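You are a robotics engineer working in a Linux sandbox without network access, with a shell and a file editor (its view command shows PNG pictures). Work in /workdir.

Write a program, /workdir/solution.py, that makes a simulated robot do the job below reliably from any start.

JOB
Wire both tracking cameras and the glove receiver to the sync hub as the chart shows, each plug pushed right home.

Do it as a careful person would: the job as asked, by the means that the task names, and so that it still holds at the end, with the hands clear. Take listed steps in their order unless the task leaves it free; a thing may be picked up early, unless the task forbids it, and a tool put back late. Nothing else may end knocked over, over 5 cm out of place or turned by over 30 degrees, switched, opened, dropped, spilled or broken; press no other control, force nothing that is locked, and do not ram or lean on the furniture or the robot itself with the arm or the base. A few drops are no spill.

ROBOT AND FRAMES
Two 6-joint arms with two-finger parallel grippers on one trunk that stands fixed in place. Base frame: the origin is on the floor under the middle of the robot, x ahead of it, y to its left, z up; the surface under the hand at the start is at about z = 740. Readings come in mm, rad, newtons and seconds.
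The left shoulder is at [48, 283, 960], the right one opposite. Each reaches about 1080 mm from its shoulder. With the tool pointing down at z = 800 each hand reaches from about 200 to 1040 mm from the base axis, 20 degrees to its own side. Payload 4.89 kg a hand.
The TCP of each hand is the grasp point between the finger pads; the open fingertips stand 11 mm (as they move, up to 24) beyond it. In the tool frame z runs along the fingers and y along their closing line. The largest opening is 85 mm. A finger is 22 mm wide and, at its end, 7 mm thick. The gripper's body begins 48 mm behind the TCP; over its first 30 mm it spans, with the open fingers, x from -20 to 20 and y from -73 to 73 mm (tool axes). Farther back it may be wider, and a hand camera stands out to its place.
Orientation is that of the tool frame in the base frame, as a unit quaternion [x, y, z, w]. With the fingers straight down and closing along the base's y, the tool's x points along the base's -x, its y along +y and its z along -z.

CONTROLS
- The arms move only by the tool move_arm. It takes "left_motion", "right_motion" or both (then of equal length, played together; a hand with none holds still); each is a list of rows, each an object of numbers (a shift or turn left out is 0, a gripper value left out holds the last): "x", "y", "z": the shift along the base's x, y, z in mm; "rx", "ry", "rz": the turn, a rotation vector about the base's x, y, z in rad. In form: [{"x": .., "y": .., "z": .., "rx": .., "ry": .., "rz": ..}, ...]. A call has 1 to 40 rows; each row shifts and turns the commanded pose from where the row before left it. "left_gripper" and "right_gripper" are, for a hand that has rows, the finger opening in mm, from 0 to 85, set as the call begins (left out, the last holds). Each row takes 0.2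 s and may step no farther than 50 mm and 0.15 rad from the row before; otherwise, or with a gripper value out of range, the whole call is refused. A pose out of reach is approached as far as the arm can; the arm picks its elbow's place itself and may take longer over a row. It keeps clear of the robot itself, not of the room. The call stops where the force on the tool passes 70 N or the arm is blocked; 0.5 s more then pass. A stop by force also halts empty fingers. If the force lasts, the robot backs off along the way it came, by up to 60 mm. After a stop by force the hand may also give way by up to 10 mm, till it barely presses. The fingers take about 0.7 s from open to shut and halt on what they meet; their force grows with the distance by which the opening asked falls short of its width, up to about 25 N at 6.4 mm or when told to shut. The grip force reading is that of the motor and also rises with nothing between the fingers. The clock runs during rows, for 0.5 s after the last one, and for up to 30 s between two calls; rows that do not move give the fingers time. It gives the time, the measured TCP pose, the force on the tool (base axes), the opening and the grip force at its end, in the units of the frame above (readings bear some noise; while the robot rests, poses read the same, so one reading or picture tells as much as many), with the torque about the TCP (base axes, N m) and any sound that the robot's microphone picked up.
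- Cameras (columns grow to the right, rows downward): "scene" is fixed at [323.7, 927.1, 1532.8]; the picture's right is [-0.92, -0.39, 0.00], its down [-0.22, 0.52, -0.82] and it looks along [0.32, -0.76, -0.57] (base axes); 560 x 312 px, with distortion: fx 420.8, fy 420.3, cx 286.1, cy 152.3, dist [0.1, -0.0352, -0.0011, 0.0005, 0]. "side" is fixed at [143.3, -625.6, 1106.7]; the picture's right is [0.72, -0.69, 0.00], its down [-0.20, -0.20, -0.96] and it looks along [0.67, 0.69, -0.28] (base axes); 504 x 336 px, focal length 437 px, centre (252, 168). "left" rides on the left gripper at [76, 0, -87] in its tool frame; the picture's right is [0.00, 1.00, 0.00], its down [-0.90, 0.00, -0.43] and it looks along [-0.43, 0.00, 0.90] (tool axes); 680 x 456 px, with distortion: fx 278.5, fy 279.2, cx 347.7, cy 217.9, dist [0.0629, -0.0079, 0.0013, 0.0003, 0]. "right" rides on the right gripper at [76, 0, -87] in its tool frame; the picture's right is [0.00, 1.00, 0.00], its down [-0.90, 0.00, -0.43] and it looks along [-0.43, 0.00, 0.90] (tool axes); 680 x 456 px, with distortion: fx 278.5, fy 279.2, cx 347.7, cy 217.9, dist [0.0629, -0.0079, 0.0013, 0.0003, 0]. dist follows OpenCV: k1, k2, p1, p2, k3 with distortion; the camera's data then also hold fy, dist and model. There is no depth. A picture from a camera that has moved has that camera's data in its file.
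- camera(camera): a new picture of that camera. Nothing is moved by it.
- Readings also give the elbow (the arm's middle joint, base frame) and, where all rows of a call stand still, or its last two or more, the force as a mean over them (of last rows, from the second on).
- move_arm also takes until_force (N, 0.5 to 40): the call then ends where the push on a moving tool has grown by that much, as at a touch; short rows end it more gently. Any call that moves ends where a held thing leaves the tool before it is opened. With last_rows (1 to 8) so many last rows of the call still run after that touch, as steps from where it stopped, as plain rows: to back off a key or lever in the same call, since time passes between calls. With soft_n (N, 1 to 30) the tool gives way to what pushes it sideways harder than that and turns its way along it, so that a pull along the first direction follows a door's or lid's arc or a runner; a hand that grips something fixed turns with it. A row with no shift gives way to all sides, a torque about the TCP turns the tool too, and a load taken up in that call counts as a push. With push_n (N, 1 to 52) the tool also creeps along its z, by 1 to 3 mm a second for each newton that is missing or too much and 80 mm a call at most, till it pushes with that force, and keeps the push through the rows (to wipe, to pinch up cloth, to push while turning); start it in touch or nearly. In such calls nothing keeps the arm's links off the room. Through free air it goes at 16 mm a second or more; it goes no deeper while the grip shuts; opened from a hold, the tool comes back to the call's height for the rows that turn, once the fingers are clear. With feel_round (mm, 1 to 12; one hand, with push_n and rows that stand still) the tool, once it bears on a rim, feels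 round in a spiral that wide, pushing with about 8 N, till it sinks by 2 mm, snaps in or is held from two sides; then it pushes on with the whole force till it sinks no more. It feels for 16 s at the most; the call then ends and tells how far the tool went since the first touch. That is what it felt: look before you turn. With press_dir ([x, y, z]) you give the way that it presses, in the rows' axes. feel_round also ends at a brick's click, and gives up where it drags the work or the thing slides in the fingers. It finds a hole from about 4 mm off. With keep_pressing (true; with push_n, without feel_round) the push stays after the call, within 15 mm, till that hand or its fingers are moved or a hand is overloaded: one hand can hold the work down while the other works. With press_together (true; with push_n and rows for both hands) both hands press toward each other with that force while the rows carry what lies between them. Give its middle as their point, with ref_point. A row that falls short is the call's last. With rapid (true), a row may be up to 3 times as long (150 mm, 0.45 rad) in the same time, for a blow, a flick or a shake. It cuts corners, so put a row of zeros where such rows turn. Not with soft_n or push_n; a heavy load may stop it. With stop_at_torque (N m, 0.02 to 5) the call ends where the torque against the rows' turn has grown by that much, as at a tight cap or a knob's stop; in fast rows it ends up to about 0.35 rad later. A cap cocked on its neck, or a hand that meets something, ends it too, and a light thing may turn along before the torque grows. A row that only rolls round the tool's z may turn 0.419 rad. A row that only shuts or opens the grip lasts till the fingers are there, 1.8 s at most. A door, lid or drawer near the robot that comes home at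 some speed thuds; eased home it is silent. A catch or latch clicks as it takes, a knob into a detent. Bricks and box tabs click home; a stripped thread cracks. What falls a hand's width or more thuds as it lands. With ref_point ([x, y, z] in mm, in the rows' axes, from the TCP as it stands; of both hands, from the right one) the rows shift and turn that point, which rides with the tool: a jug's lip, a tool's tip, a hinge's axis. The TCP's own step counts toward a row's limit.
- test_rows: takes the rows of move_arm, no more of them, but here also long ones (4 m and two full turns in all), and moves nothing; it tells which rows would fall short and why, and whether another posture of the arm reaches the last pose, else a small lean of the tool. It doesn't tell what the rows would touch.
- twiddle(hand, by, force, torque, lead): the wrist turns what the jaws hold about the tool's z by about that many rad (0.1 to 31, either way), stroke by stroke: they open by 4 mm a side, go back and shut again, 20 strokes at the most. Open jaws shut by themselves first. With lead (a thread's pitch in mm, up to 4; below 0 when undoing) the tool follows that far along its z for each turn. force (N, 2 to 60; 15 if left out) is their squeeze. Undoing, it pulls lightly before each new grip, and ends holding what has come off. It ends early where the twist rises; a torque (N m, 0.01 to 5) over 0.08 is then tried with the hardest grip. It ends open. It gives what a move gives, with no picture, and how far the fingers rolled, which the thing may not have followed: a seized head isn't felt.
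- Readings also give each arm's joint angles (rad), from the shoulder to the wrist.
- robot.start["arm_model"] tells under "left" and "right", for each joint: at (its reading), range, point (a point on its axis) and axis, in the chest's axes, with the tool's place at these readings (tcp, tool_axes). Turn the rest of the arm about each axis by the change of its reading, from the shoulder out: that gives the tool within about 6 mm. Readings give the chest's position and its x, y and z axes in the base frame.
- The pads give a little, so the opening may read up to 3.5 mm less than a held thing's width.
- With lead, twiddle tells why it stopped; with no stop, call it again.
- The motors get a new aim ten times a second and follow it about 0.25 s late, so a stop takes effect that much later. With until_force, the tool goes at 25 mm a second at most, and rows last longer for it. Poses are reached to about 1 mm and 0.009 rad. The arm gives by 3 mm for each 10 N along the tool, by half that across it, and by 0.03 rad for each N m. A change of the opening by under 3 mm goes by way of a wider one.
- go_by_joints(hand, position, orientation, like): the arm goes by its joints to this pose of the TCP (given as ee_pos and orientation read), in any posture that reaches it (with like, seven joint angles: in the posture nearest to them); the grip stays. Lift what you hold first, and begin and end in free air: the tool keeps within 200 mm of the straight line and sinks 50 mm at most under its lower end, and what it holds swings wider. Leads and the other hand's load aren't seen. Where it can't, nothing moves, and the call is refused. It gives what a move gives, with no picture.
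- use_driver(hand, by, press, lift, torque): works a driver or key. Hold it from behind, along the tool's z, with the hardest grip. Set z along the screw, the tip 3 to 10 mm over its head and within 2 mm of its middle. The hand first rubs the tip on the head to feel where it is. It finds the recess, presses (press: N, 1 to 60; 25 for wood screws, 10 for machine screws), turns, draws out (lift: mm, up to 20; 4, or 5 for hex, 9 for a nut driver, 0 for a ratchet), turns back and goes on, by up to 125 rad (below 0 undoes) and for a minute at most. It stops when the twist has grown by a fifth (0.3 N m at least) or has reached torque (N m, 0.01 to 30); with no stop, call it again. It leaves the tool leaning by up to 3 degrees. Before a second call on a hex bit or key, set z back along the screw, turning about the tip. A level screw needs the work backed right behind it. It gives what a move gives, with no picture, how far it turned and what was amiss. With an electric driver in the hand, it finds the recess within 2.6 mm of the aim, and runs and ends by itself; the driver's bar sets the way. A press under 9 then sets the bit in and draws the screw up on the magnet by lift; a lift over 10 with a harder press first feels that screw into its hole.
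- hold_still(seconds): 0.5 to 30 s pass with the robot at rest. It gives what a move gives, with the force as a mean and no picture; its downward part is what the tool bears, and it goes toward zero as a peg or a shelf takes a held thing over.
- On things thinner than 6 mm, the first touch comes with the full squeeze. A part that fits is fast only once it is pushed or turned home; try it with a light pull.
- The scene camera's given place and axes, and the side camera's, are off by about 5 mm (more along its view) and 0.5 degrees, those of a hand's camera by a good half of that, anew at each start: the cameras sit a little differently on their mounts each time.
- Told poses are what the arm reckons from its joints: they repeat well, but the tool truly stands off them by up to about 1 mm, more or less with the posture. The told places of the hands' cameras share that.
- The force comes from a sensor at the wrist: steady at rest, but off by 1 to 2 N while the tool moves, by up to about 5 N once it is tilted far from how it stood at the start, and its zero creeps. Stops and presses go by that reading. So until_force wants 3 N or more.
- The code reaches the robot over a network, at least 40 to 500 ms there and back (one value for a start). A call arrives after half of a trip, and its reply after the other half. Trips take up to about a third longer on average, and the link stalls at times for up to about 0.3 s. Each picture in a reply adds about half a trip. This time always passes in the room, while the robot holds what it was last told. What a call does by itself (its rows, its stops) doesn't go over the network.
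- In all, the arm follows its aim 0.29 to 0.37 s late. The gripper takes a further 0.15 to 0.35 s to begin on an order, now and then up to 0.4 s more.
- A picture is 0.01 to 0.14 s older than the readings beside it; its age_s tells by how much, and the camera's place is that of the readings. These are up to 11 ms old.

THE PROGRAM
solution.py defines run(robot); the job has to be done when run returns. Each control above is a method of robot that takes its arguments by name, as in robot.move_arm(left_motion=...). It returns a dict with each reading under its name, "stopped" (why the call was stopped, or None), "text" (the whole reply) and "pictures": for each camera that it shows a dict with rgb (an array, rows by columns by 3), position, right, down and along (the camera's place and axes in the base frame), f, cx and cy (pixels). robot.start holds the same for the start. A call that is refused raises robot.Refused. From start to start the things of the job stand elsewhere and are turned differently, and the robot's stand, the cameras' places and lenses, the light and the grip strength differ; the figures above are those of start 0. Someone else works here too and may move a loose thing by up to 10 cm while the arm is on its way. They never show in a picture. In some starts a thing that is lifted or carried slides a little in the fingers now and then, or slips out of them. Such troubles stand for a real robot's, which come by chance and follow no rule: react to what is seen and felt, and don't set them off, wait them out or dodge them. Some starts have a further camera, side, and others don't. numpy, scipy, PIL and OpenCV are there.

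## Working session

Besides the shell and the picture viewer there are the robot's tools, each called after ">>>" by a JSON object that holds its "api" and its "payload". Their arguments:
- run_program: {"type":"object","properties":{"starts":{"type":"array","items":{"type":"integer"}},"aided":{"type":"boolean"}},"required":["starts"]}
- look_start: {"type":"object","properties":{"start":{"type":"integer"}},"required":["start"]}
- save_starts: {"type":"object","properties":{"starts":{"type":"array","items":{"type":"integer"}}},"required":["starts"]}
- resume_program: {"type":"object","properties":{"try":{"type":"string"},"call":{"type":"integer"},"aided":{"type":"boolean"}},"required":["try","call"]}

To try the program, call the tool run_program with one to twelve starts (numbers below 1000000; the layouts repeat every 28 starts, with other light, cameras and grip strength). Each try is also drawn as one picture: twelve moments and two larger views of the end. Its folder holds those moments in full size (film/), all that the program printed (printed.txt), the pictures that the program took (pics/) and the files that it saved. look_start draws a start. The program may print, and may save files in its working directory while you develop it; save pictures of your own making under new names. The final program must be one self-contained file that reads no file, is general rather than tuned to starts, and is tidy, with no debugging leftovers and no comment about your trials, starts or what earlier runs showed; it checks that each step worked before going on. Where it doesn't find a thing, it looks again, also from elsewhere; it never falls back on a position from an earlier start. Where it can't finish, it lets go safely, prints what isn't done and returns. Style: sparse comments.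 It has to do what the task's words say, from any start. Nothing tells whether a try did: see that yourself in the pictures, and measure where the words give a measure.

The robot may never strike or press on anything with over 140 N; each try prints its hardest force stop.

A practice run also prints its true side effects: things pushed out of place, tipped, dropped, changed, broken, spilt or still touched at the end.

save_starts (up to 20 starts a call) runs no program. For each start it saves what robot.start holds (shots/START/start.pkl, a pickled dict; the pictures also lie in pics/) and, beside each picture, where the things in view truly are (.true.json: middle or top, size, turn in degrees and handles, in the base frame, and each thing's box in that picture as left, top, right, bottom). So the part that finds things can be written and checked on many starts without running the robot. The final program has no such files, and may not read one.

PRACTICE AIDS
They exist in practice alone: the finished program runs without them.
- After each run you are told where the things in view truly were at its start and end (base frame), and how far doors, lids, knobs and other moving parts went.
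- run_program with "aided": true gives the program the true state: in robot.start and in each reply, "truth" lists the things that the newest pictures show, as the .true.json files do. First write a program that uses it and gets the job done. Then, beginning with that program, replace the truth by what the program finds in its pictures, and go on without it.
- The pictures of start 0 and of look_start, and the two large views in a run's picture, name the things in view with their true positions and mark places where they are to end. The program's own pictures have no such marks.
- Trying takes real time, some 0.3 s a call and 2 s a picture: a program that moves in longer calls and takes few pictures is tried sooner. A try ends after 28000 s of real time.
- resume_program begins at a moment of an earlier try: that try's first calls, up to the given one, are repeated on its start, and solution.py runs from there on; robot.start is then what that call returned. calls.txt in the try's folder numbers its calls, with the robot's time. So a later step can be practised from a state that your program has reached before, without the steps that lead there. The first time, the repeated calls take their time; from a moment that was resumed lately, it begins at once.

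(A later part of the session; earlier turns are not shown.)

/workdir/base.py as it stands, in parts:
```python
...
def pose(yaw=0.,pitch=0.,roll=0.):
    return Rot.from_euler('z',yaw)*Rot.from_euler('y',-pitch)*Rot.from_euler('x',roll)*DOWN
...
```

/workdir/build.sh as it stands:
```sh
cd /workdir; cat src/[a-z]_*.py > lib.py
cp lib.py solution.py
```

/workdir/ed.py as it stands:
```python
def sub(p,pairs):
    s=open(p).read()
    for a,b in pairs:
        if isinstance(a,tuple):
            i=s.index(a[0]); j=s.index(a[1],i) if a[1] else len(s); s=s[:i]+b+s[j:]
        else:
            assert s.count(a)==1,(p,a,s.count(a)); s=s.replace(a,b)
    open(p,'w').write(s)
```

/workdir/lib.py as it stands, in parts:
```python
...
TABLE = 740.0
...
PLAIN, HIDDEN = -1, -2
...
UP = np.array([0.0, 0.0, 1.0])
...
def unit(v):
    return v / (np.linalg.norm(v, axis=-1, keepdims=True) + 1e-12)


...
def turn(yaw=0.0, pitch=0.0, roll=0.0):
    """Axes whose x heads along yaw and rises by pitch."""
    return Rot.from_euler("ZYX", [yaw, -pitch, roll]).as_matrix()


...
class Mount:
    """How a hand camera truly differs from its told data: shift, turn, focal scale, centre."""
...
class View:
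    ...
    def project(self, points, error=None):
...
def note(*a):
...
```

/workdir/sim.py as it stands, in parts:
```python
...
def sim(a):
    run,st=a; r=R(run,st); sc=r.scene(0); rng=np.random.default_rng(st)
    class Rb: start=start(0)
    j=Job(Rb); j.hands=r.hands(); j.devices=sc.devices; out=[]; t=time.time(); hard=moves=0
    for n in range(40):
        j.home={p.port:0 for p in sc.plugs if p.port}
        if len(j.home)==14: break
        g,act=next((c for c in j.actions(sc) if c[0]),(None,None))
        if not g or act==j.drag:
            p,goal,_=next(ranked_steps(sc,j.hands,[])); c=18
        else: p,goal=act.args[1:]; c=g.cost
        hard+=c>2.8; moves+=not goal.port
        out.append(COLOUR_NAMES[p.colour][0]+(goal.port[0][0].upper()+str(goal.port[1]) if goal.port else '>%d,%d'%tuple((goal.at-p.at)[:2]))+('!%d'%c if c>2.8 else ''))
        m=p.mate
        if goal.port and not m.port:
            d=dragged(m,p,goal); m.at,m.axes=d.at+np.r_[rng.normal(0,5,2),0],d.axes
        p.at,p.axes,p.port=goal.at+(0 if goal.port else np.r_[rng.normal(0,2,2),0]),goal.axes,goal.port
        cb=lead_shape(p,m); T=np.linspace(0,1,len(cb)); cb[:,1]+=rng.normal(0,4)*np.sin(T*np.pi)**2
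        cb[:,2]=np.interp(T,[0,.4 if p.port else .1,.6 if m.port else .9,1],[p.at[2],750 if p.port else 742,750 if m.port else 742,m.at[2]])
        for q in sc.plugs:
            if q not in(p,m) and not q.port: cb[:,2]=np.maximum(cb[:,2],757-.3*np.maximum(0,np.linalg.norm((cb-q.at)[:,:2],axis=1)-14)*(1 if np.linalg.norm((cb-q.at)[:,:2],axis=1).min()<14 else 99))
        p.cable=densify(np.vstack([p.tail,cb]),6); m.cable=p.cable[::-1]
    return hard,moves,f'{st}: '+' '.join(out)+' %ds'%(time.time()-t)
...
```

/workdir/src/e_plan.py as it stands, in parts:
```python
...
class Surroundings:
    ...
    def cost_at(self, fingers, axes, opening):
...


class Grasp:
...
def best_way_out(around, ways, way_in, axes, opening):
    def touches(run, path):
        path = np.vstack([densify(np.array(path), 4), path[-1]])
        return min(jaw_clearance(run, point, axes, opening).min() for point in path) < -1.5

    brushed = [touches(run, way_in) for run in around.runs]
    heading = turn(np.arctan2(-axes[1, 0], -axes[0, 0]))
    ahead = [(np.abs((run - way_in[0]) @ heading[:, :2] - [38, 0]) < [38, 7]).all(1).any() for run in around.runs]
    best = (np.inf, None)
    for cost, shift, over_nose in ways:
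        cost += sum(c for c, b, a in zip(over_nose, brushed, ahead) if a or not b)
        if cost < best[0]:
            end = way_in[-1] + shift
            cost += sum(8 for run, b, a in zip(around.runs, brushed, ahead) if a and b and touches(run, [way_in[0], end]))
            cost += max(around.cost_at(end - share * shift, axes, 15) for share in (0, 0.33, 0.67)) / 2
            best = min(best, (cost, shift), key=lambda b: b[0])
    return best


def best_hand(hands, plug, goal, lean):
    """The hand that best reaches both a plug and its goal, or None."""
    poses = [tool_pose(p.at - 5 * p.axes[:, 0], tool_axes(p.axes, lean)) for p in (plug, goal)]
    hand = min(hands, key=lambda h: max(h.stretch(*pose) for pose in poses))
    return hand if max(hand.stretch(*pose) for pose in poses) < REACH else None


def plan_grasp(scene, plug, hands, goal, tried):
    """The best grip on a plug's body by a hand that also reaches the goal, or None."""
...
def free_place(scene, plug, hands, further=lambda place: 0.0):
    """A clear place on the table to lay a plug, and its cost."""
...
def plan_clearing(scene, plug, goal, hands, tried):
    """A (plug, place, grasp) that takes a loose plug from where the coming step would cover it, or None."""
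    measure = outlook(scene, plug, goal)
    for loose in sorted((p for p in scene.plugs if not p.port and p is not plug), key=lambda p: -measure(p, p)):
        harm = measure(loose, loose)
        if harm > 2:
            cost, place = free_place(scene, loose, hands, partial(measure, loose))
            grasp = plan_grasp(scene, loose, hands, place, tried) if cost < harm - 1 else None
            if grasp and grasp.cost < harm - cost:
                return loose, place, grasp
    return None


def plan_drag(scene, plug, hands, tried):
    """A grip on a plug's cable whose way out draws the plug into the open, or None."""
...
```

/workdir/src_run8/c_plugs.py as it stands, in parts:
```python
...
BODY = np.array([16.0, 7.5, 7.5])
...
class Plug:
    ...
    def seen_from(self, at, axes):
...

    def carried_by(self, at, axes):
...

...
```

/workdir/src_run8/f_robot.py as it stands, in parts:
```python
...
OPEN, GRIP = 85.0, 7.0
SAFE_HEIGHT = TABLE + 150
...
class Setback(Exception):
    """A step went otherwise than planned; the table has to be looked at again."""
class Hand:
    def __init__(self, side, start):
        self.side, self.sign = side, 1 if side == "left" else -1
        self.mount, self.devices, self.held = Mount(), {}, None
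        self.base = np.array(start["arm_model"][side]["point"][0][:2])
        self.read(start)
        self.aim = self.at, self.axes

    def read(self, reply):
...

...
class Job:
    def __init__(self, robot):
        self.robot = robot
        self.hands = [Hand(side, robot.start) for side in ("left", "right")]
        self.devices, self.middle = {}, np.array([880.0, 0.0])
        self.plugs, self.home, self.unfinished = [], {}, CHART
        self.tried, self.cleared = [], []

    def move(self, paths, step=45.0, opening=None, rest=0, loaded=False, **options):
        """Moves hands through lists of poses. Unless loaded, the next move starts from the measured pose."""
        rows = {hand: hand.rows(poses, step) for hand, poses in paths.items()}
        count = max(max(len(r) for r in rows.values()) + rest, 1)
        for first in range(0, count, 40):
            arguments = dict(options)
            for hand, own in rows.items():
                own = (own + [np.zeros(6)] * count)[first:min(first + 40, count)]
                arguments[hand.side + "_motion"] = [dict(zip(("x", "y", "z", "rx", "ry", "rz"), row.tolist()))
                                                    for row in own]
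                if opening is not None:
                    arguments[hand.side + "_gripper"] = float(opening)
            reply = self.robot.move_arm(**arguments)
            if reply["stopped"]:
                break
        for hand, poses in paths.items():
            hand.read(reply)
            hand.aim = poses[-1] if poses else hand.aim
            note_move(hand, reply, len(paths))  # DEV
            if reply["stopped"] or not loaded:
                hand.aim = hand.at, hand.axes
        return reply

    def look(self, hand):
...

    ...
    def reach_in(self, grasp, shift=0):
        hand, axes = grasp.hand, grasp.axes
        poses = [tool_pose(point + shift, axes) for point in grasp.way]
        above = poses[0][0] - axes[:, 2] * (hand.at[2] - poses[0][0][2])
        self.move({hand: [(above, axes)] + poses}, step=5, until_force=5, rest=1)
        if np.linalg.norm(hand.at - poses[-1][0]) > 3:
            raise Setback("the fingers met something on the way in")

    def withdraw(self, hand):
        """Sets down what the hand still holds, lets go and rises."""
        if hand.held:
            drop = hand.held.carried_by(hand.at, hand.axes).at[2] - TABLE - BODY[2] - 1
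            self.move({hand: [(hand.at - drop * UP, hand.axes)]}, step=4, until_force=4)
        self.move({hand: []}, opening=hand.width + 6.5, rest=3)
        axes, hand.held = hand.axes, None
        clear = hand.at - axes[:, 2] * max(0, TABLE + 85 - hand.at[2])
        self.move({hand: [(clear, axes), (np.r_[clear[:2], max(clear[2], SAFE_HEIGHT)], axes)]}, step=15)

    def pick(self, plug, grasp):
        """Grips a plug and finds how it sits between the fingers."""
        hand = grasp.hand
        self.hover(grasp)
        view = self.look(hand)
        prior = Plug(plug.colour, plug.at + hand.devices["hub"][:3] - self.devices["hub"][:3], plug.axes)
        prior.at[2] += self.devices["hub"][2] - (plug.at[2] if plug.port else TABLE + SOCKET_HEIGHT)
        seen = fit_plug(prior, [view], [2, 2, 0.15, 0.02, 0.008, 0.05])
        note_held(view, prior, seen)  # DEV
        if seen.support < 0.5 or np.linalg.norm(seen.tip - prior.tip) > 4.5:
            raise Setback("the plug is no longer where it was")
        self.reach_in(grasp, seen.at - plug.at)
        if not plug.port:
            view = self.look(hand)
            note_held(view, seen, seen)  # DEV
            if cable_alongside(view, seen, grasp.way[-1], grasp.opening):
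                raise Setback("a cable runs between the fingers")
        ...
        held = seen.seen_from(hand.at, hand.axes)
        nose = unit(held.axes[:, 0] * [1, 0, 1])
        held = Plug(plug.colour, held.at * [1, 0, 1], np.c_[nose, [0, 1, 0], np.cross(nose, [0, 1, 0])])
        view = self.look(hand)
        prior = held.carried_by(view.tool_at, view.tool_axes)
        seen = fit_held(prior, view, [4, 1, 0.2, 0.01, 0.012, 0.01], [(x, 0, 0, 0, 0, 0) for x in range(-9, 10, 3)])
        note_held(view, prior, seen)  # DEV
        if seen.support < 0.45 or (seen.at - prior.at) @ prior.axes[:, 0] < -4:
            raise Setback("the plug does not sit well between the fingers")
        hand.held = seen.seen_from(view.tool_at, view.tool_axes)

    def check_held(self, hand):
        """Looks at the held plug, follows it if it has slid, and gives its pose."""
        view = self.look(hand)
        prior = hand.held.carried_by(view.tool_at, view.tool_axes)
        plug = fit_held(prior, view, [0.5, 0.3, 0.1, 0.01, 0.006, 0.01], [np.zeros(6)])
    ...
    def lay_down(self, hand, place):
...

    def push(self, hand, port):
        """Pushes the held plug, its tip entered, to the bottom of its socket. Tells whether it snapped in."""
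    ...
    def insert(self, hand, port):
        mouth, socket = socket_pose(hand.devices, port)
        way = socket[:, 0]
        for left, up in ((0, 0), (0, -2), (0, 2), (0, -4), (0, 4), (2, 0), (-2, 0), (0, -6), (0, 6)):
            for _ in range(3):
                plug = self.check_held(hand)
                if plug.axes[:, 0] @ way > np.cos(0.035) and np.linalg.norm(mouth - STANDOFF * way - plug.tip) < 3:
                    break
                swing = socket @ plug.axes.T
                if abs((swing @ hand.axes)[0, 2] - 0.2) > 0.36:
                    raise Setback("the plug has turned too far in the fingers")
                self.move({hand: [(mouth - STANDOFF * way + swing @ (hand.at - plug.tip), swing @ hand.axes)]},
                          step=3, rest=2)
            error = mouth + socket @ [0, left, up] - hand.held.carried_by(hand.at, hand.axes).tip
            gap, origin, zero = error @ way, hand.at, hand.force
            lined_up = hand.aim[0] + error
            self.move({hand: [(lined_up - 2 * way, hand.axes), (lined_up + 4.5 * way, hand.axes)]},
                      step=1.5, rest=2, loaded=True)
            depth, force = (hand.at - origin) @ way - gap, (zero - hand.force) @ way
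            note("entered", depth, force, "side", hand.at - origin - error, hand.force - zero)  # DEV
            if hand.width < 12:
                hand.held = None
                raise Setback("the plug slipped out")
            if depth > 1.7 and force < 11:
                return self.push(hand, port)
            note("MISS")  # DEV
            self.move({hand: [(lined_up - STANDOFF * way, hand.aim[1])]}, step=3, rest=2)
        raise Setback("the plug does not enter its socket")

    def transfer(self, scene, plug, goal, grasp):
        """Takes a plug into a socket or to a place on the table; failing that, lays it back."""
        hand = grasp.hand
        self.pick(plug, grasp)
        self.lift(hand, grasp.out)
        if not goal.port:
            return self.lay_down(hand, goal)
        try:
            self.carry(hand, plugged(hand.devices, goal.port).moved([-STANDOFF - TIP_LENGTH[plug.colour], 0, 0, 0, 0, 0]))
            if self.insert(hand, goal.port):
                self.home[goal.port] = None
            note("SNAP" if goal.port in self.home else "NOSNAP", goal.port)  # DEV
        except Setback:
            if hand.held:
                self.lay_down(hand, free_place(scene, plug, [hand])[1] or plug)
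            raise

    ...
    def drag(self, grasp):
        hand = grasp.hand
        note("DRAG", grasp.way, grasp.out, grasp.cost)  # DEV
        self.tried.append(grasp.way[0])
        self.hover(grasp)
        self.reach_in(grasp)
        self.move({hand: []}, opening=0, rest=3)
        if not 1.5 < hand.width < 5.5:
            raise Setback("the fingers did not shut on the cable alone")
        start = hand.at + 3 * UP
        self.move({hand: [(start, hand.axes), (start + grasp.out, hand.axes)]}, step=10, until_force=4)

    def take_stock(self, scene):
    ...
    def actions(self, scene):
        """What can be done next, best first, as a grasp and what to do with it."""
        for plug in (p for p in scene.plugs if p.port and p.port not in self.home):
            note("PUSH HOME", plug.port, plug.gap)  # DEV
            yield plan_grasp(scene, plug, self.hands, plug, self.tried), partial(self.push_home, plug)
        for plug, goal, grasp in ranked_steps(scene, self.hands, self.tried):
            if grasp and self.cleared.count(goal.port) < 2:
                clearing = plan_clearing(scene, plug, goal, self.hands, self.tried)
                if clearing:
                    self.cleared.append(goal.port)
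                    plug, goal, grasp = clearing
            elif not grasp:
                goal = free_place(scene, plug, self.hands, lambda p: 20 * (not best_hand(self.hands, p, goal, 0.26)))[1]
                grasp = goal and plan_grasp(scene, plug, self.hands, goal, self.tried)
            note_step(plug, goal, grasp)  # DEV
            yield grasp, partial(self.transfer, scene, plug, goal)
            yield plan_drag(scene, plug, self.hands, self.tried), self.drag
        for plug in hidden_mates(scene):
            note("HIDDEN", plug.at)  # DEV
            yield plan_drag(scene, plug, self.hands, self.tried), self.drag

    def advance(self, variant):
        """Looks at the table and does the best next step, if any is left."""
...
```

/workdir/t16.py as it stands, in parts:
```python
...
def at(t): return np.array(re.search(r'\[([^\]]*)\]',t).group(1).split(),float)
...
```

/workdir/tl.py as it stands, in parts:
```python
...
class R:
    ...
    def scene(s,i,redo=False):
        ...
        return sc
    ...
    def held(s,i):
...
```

```bash
cd /workdir && python - <<'E'
from ed import sub
open('src/c_plugs.py','a').write('''

def cable_across(view, colour, mouth, axes):
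    """Whether another lead's cable hangs between a held plug and the socket before it."""
    face = mouth + np.array([(0, y, z) for y in range(-6, 7) for z in range(-14, 9)]) @ axes.T
    label = view.pick(view.label, view.project(face), PLAIN)
    return ((label != PLAIN) & (label != colour)).mean() > 0.1
''')
sub('src/e_plan.py',[
(('    brushed = [touches(run, way_in)','def best_hand'),'''    # A cable that is brushed back stays behind the fingers; one brushed aside has to be let back clear of the nose.
    heading = turn(np.arctan2(-axes[1, 0], -axes[0, 0]))
    ahead = [(np.abs((run - way_in[0]) @ heading[:, :2] - [38, 0]) < [38, 7]).all(1).any() for run in around.runs]
    forward = (way_in[-1] - way_in[0]) @ heading[:, 0] > 1
    aside = [touches(run, way_in if a or forward else way_in[:-1] or way_in) for run, a in zip(around.runs, ahead)]
    behind = [not a and touches(run, way_in) for run, a in zip(around.runs, aside)]
    best = (np.inf, None)
    for cost, shift, over_nose in ways:
        cost += sum(c for c, b in zip(over_nose, behind) if not b)
        if cost < best[0]:
            end = way_in[-1] + shift
            cost += sum(6 for run, a in zip(around.runs, aside) if a and touches(run, [way_in[0], end]))
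            cost += max(around.cost_at(end - share * shift, axes, 15) for share in (0, 0.33, 0.67)) / 2
            best = min(best, (cost, shift), key=lambda b: b[0])
    return best


'''),
('''            grasp = plan_grasp(scene, loose, hands, place, tried) if cost < harm - 1 else None
''','''            worthwhile = cost < harm - 1 and np.linalg.norm(place.at - loose.at) > 8
            grasp = worthwhile and plan_grasp(scene, loose, hands, place, tried)
'''),
])
sub('src/f_robot.py',[
('self.mount, self.devices, self.held = Mount(), {}, None','self.mount, self.devices, self.held, self.trail = Mount(), {}, None, []'),
('self.tried, self.cleared = [], []','self.tried, self.cleared, self.pressed = [], [], []'),
('''        self.move({hand: [(above, axes)] + poses}, step=5, until_force=5, rest=1)
        if np''','''        self.move({hand: [(above, axes)] + poses}, step=5, until_force=4.5, rest=1)
        corners = [above] + [at for at, _ in poses]
        off = [np.linalg.norm(np.linspace(a, b, 30) - hand.at, axis=1).min() for a, b in zip(corners, corners[1:])]
        hand.trail = poses[:np.argmin(off)]
        if np'''),
(('    def withdraw(','    def pick('),'''    def rise(self, hand):
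        """Draws the empty hand up. A loop of cable that clings to the fingers is slackened toward the devices."""
        axes = hand.axes
        for limit in (4, 4, 4, 6, 10, 30):
            clear = hand.at - axes[:, 2] * max(0, TABLE + 85 - hand.at[2])
            top = np.r_[clear[:2], max(clear[2], SAFE_HEIGHT)]
            if not self.move({hand: [(clear, axes), (top, axes)]}, step=15, until_force=limit)["stopped"]:
                return
            note("CLINGS")  # DEV
            ahead = np.clip(self.devices["hub"][0] - 60 - hand.at[0], 0, 40) * (hand.at[2] > TABLE + 60)
            self.move({hand: [(hand.at + [ahead, 0, -np.clip(hand.at[2] - TABLE - 75, 0, 20)], axes)]}, until_force=6)

    def withdraw(self, hand):
        """Sets down what the hand still holds, lets go, and leaves by the way it came."""
        if hand.held:
            drop = hand.held.carried_by(hand.at, hand.axes).at[2] - TABLE - BODY[2] - 1
            self.move({hand: [(hand.at - drop * UP, hand.axes)]}, step=4, until_force=4)
        self.move({hand: []}, opening=hand.width + 6.5 * (hand.width < 18), rest=3)
        if hand.trail:
            self.move({hand: hand.trail[::-1]}, step=5, until_force=6)
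        hand.held, hand.trail = None, []
        self.rise(hand)

'''),
('''            raise Setback("the plug does not sit well between the fingers")
        hand.held = seen.seen_from(view.tool_at, view.tool_axes)

    def check_held(self, hand):
        """Looks at the held plug, follows it if it has slid, and gives its pose."""
        view = self.look(hand)
''','''            raise Setback("the plug does not sit well between the fingers")
        hand.held, hand.trail = seen.seen_from(view.tool_at, view.tool_axes), []

    def check_held(self, hand, view):
        """Finds the held plug in a picture, follows it if it has slid, and gives its pose."""
'''),
('''                plug = self.check_held(hand)
''','''                view = self.look(hand)
                plug = self.check_held(hand, view)
                if cable_across(view, plug.colour, mouth, socket):
                    raise Setback("a cable hangs across the socket")
'''),
('''                self.lay_down(hand, free_place(scene, plug, [hand])[1] or plug)''','''                self.lay_down(hand, Plug(plug.colour, plug.at + grasp.out, plug.axes))'''),
('def transfer(self, scene, plug, goal, grasp)','def transfer(self, plug, goal, grasp)'),
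('partial(self.transfer, scene, plug, goal)','partial(self.transfer, plug, goal)'),
('''        self.pick(plug, grasp)
        self.push(grasp.hand, plug.port)''','''        note("PUSH HOME", plug.port, plug.gap)  # DEV
        self.pressed.append(plug.port)
        self.pick(plug, grasp)
        self.push(grasp.hand, plug.port)'''),
('''        self.move({hand: [(start, hand.axes), (start + grasp.out, hand.axes)]}, step=10, until_force=4)
''','''        if self.move({hand: [(start, hand.axes), (start + grasp.out, hand.axes)]}, step=10, until_force=4)["stopped"]:
            back = start - hand.at
            self.move({hand: [(hand.at + unit(back) * min(20, np.linalg.norm(back)), hand.axes)]}, until_force=8)
'''),
('''        for plug in (p for p in scene.plugs if p.port and p.port not in self.home):
            note("PUSH HOME", plug.port, plug.gap)  # DEV
            yield plan_grasp(scene, plug, self.hands, plug, self.tried), partial(self.push_home, plug)
''','''        def pushes(limit):
            for p in scene.plugs:
                if p.port and p.port not in self.home and self.pressed.count(p.port) < limit:
                    yield plan_grasp(scene, p, self.hands, p, self.tried), partial(self.push_home, p)

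        yield from pushes(2)
'''),
('''            note("HIDDEN", plug.at)  # DEV
            yield plan_drag(scene, plug, self.hands, self.tried), self.drag
''','''            note("HIDDEN", plug.at)  # DEV
            yield plan_drag(scene, plug, self.hands, self.tried), self.drag
        yield from pushes(6)
'''),
])
s=open('sim.py').read().replace('act.args[1:]','act.args');open('sim.py','w').write(s)
E
sh build.sh; cat t12.py; OMP_NUM_THREADS=1 python t12.py 8:46:11 8:46:7 8:38:24 8:35:11 8:44:13 2>&1 | cut -c1-220;  grep -A3 "^\[438 .*PUSH" runs/008_start46/log.txt | cut -c1-200
```

```text
from tl import *
from lib import *
import time,lib
lib.note=lambda *a:print('   ',*[str(x).replace('\n','').replace('array','').replace('   ','') for x in a])
class Rb: start=start(0)
def plan(run,st,i,redo=False):
    r=R(run,st); t=time.time(); sc=r.scene(i,redo); t1=time.time()
    j=Job(Rb); j.hands=r.hands(); j.devices=sc.devices
    print(st,i,len(sc.plugs),sum(not p.mate for p in sc.plugs),round(t1-t,1),end='')
    j.home={p.port:0 for p in sc.plugs if p.port}
    g,a=next((c for c in j.actions(sc) if c[0]),(None,None))
    if not g: print('nothing')
    elif a==j.drag: print('   drag',g.way,g.out,g.cost)
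    if time.time()-t1>3: print('      plan',round(time.time()-t1,1))
    return sc,j
if __name__=='__main__':
    import sys
    for a in sys.argv[1:]: plan(*map(int,a.split(':')))
46 11 14 0 0.5    STEP yellow [826.93 261.91 747.5 ] -8 ('left camera', 1) ('l', 5.2, 25, ([[-6.  , 20.  ,  9.82], [-6.  ,  0.  ,  9.82], [-6.  ,  0.  , -4.58]]), ([-2., 24.]))
46 7 14 0 0.5    STEP yellow [784.21  36.17 747.5 ] 53 ('hub', 4) ('l', 3.3, 25, ([[-2.  ,  9.  ,  9.82], [-2.  ,  0.  ,  9.82], [-2.  ,  0.  , -4.58]]), ([-2.,  8.]))
38 24 14 0 0.5    STEP red [ 743.86 -144.51  747.5 ] 70 ('hub', 5) ('r', 4.7, 25, ([[-2.  , 20.  ,  9.82], [-2.  , -0.  ,  9.82], [-2.  , -0.  , -4.58]]), ([-10.,  16.]))
35 11 14 0 0.4    STEP blue [830.36 -34.53 747.5 ] -6 ('right camera', 0) ('r', 12.6, 19, ([[-10.  ,  -0.  ,1.78]]), ([-10.,0.]))
44 13 14 0 0.5    STEP blue [738.04 188.11 747.5 ] -4 ('hub', 0) ('l', 7.0, 25, ([[-32.  ,  -9.  ,8.83], [-32.  ,  -0.  ,8.83], [-32.  ,  -0.  ,  -3.07], [ -2.  ,0.  ,  -3.07]]), ([-70.,  -0.]))
      plan 3.3
[438 1521s] PUSH HOME ('left camera', 1) 3.82
[440 1528s]   fit 57 (207, 'left') d [-0.99 -1.45 -0.  ] [ 0.31  0.02 -1.44] in tool [-7.41 -1.46 65.29] 0.31
[441 1529s]    mv l [848.9 294.2 828.3] [ 0.   0.  -0.1] F [-0.81  0.13  0.95] w 25.5 
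[442 1531s]    mv l [848.8 294.4 889.9] [-0.1  0.2 -0.1] F [-0.4  0.2  0.2] w 25.5 
```

```bash
cd /workdir && python - <<'E'
from ed import sub
sub('src/f_robot.py',[
('''        self.read(start)
        self.aim = self.at, self.axes
''','''        self.read(start)
        self.aim, self.shut = (self.at, self.axes), False
'''),
('''                    arguments[hand.side + "_gripper"] = float(opening)
''','''                    arguments[hand.side + "_gripper"], hand.shut = float(opening), opening <= GRIP
'''),
('opening=hand.width + 6.5 * (hand.width < 18), rest=3','opening=max(hand.width + 6.5 * hand.shut, 10), rest=3'),
])
E
sh build.sh && python -c "import solution" && rm -rf src_run9 && cp -r src src_run9; df -h /workdir | tail -1; du -sh runs
```

```text
/dev/vda        252G  4.8G   77G   6% /
3.2G	runs
```

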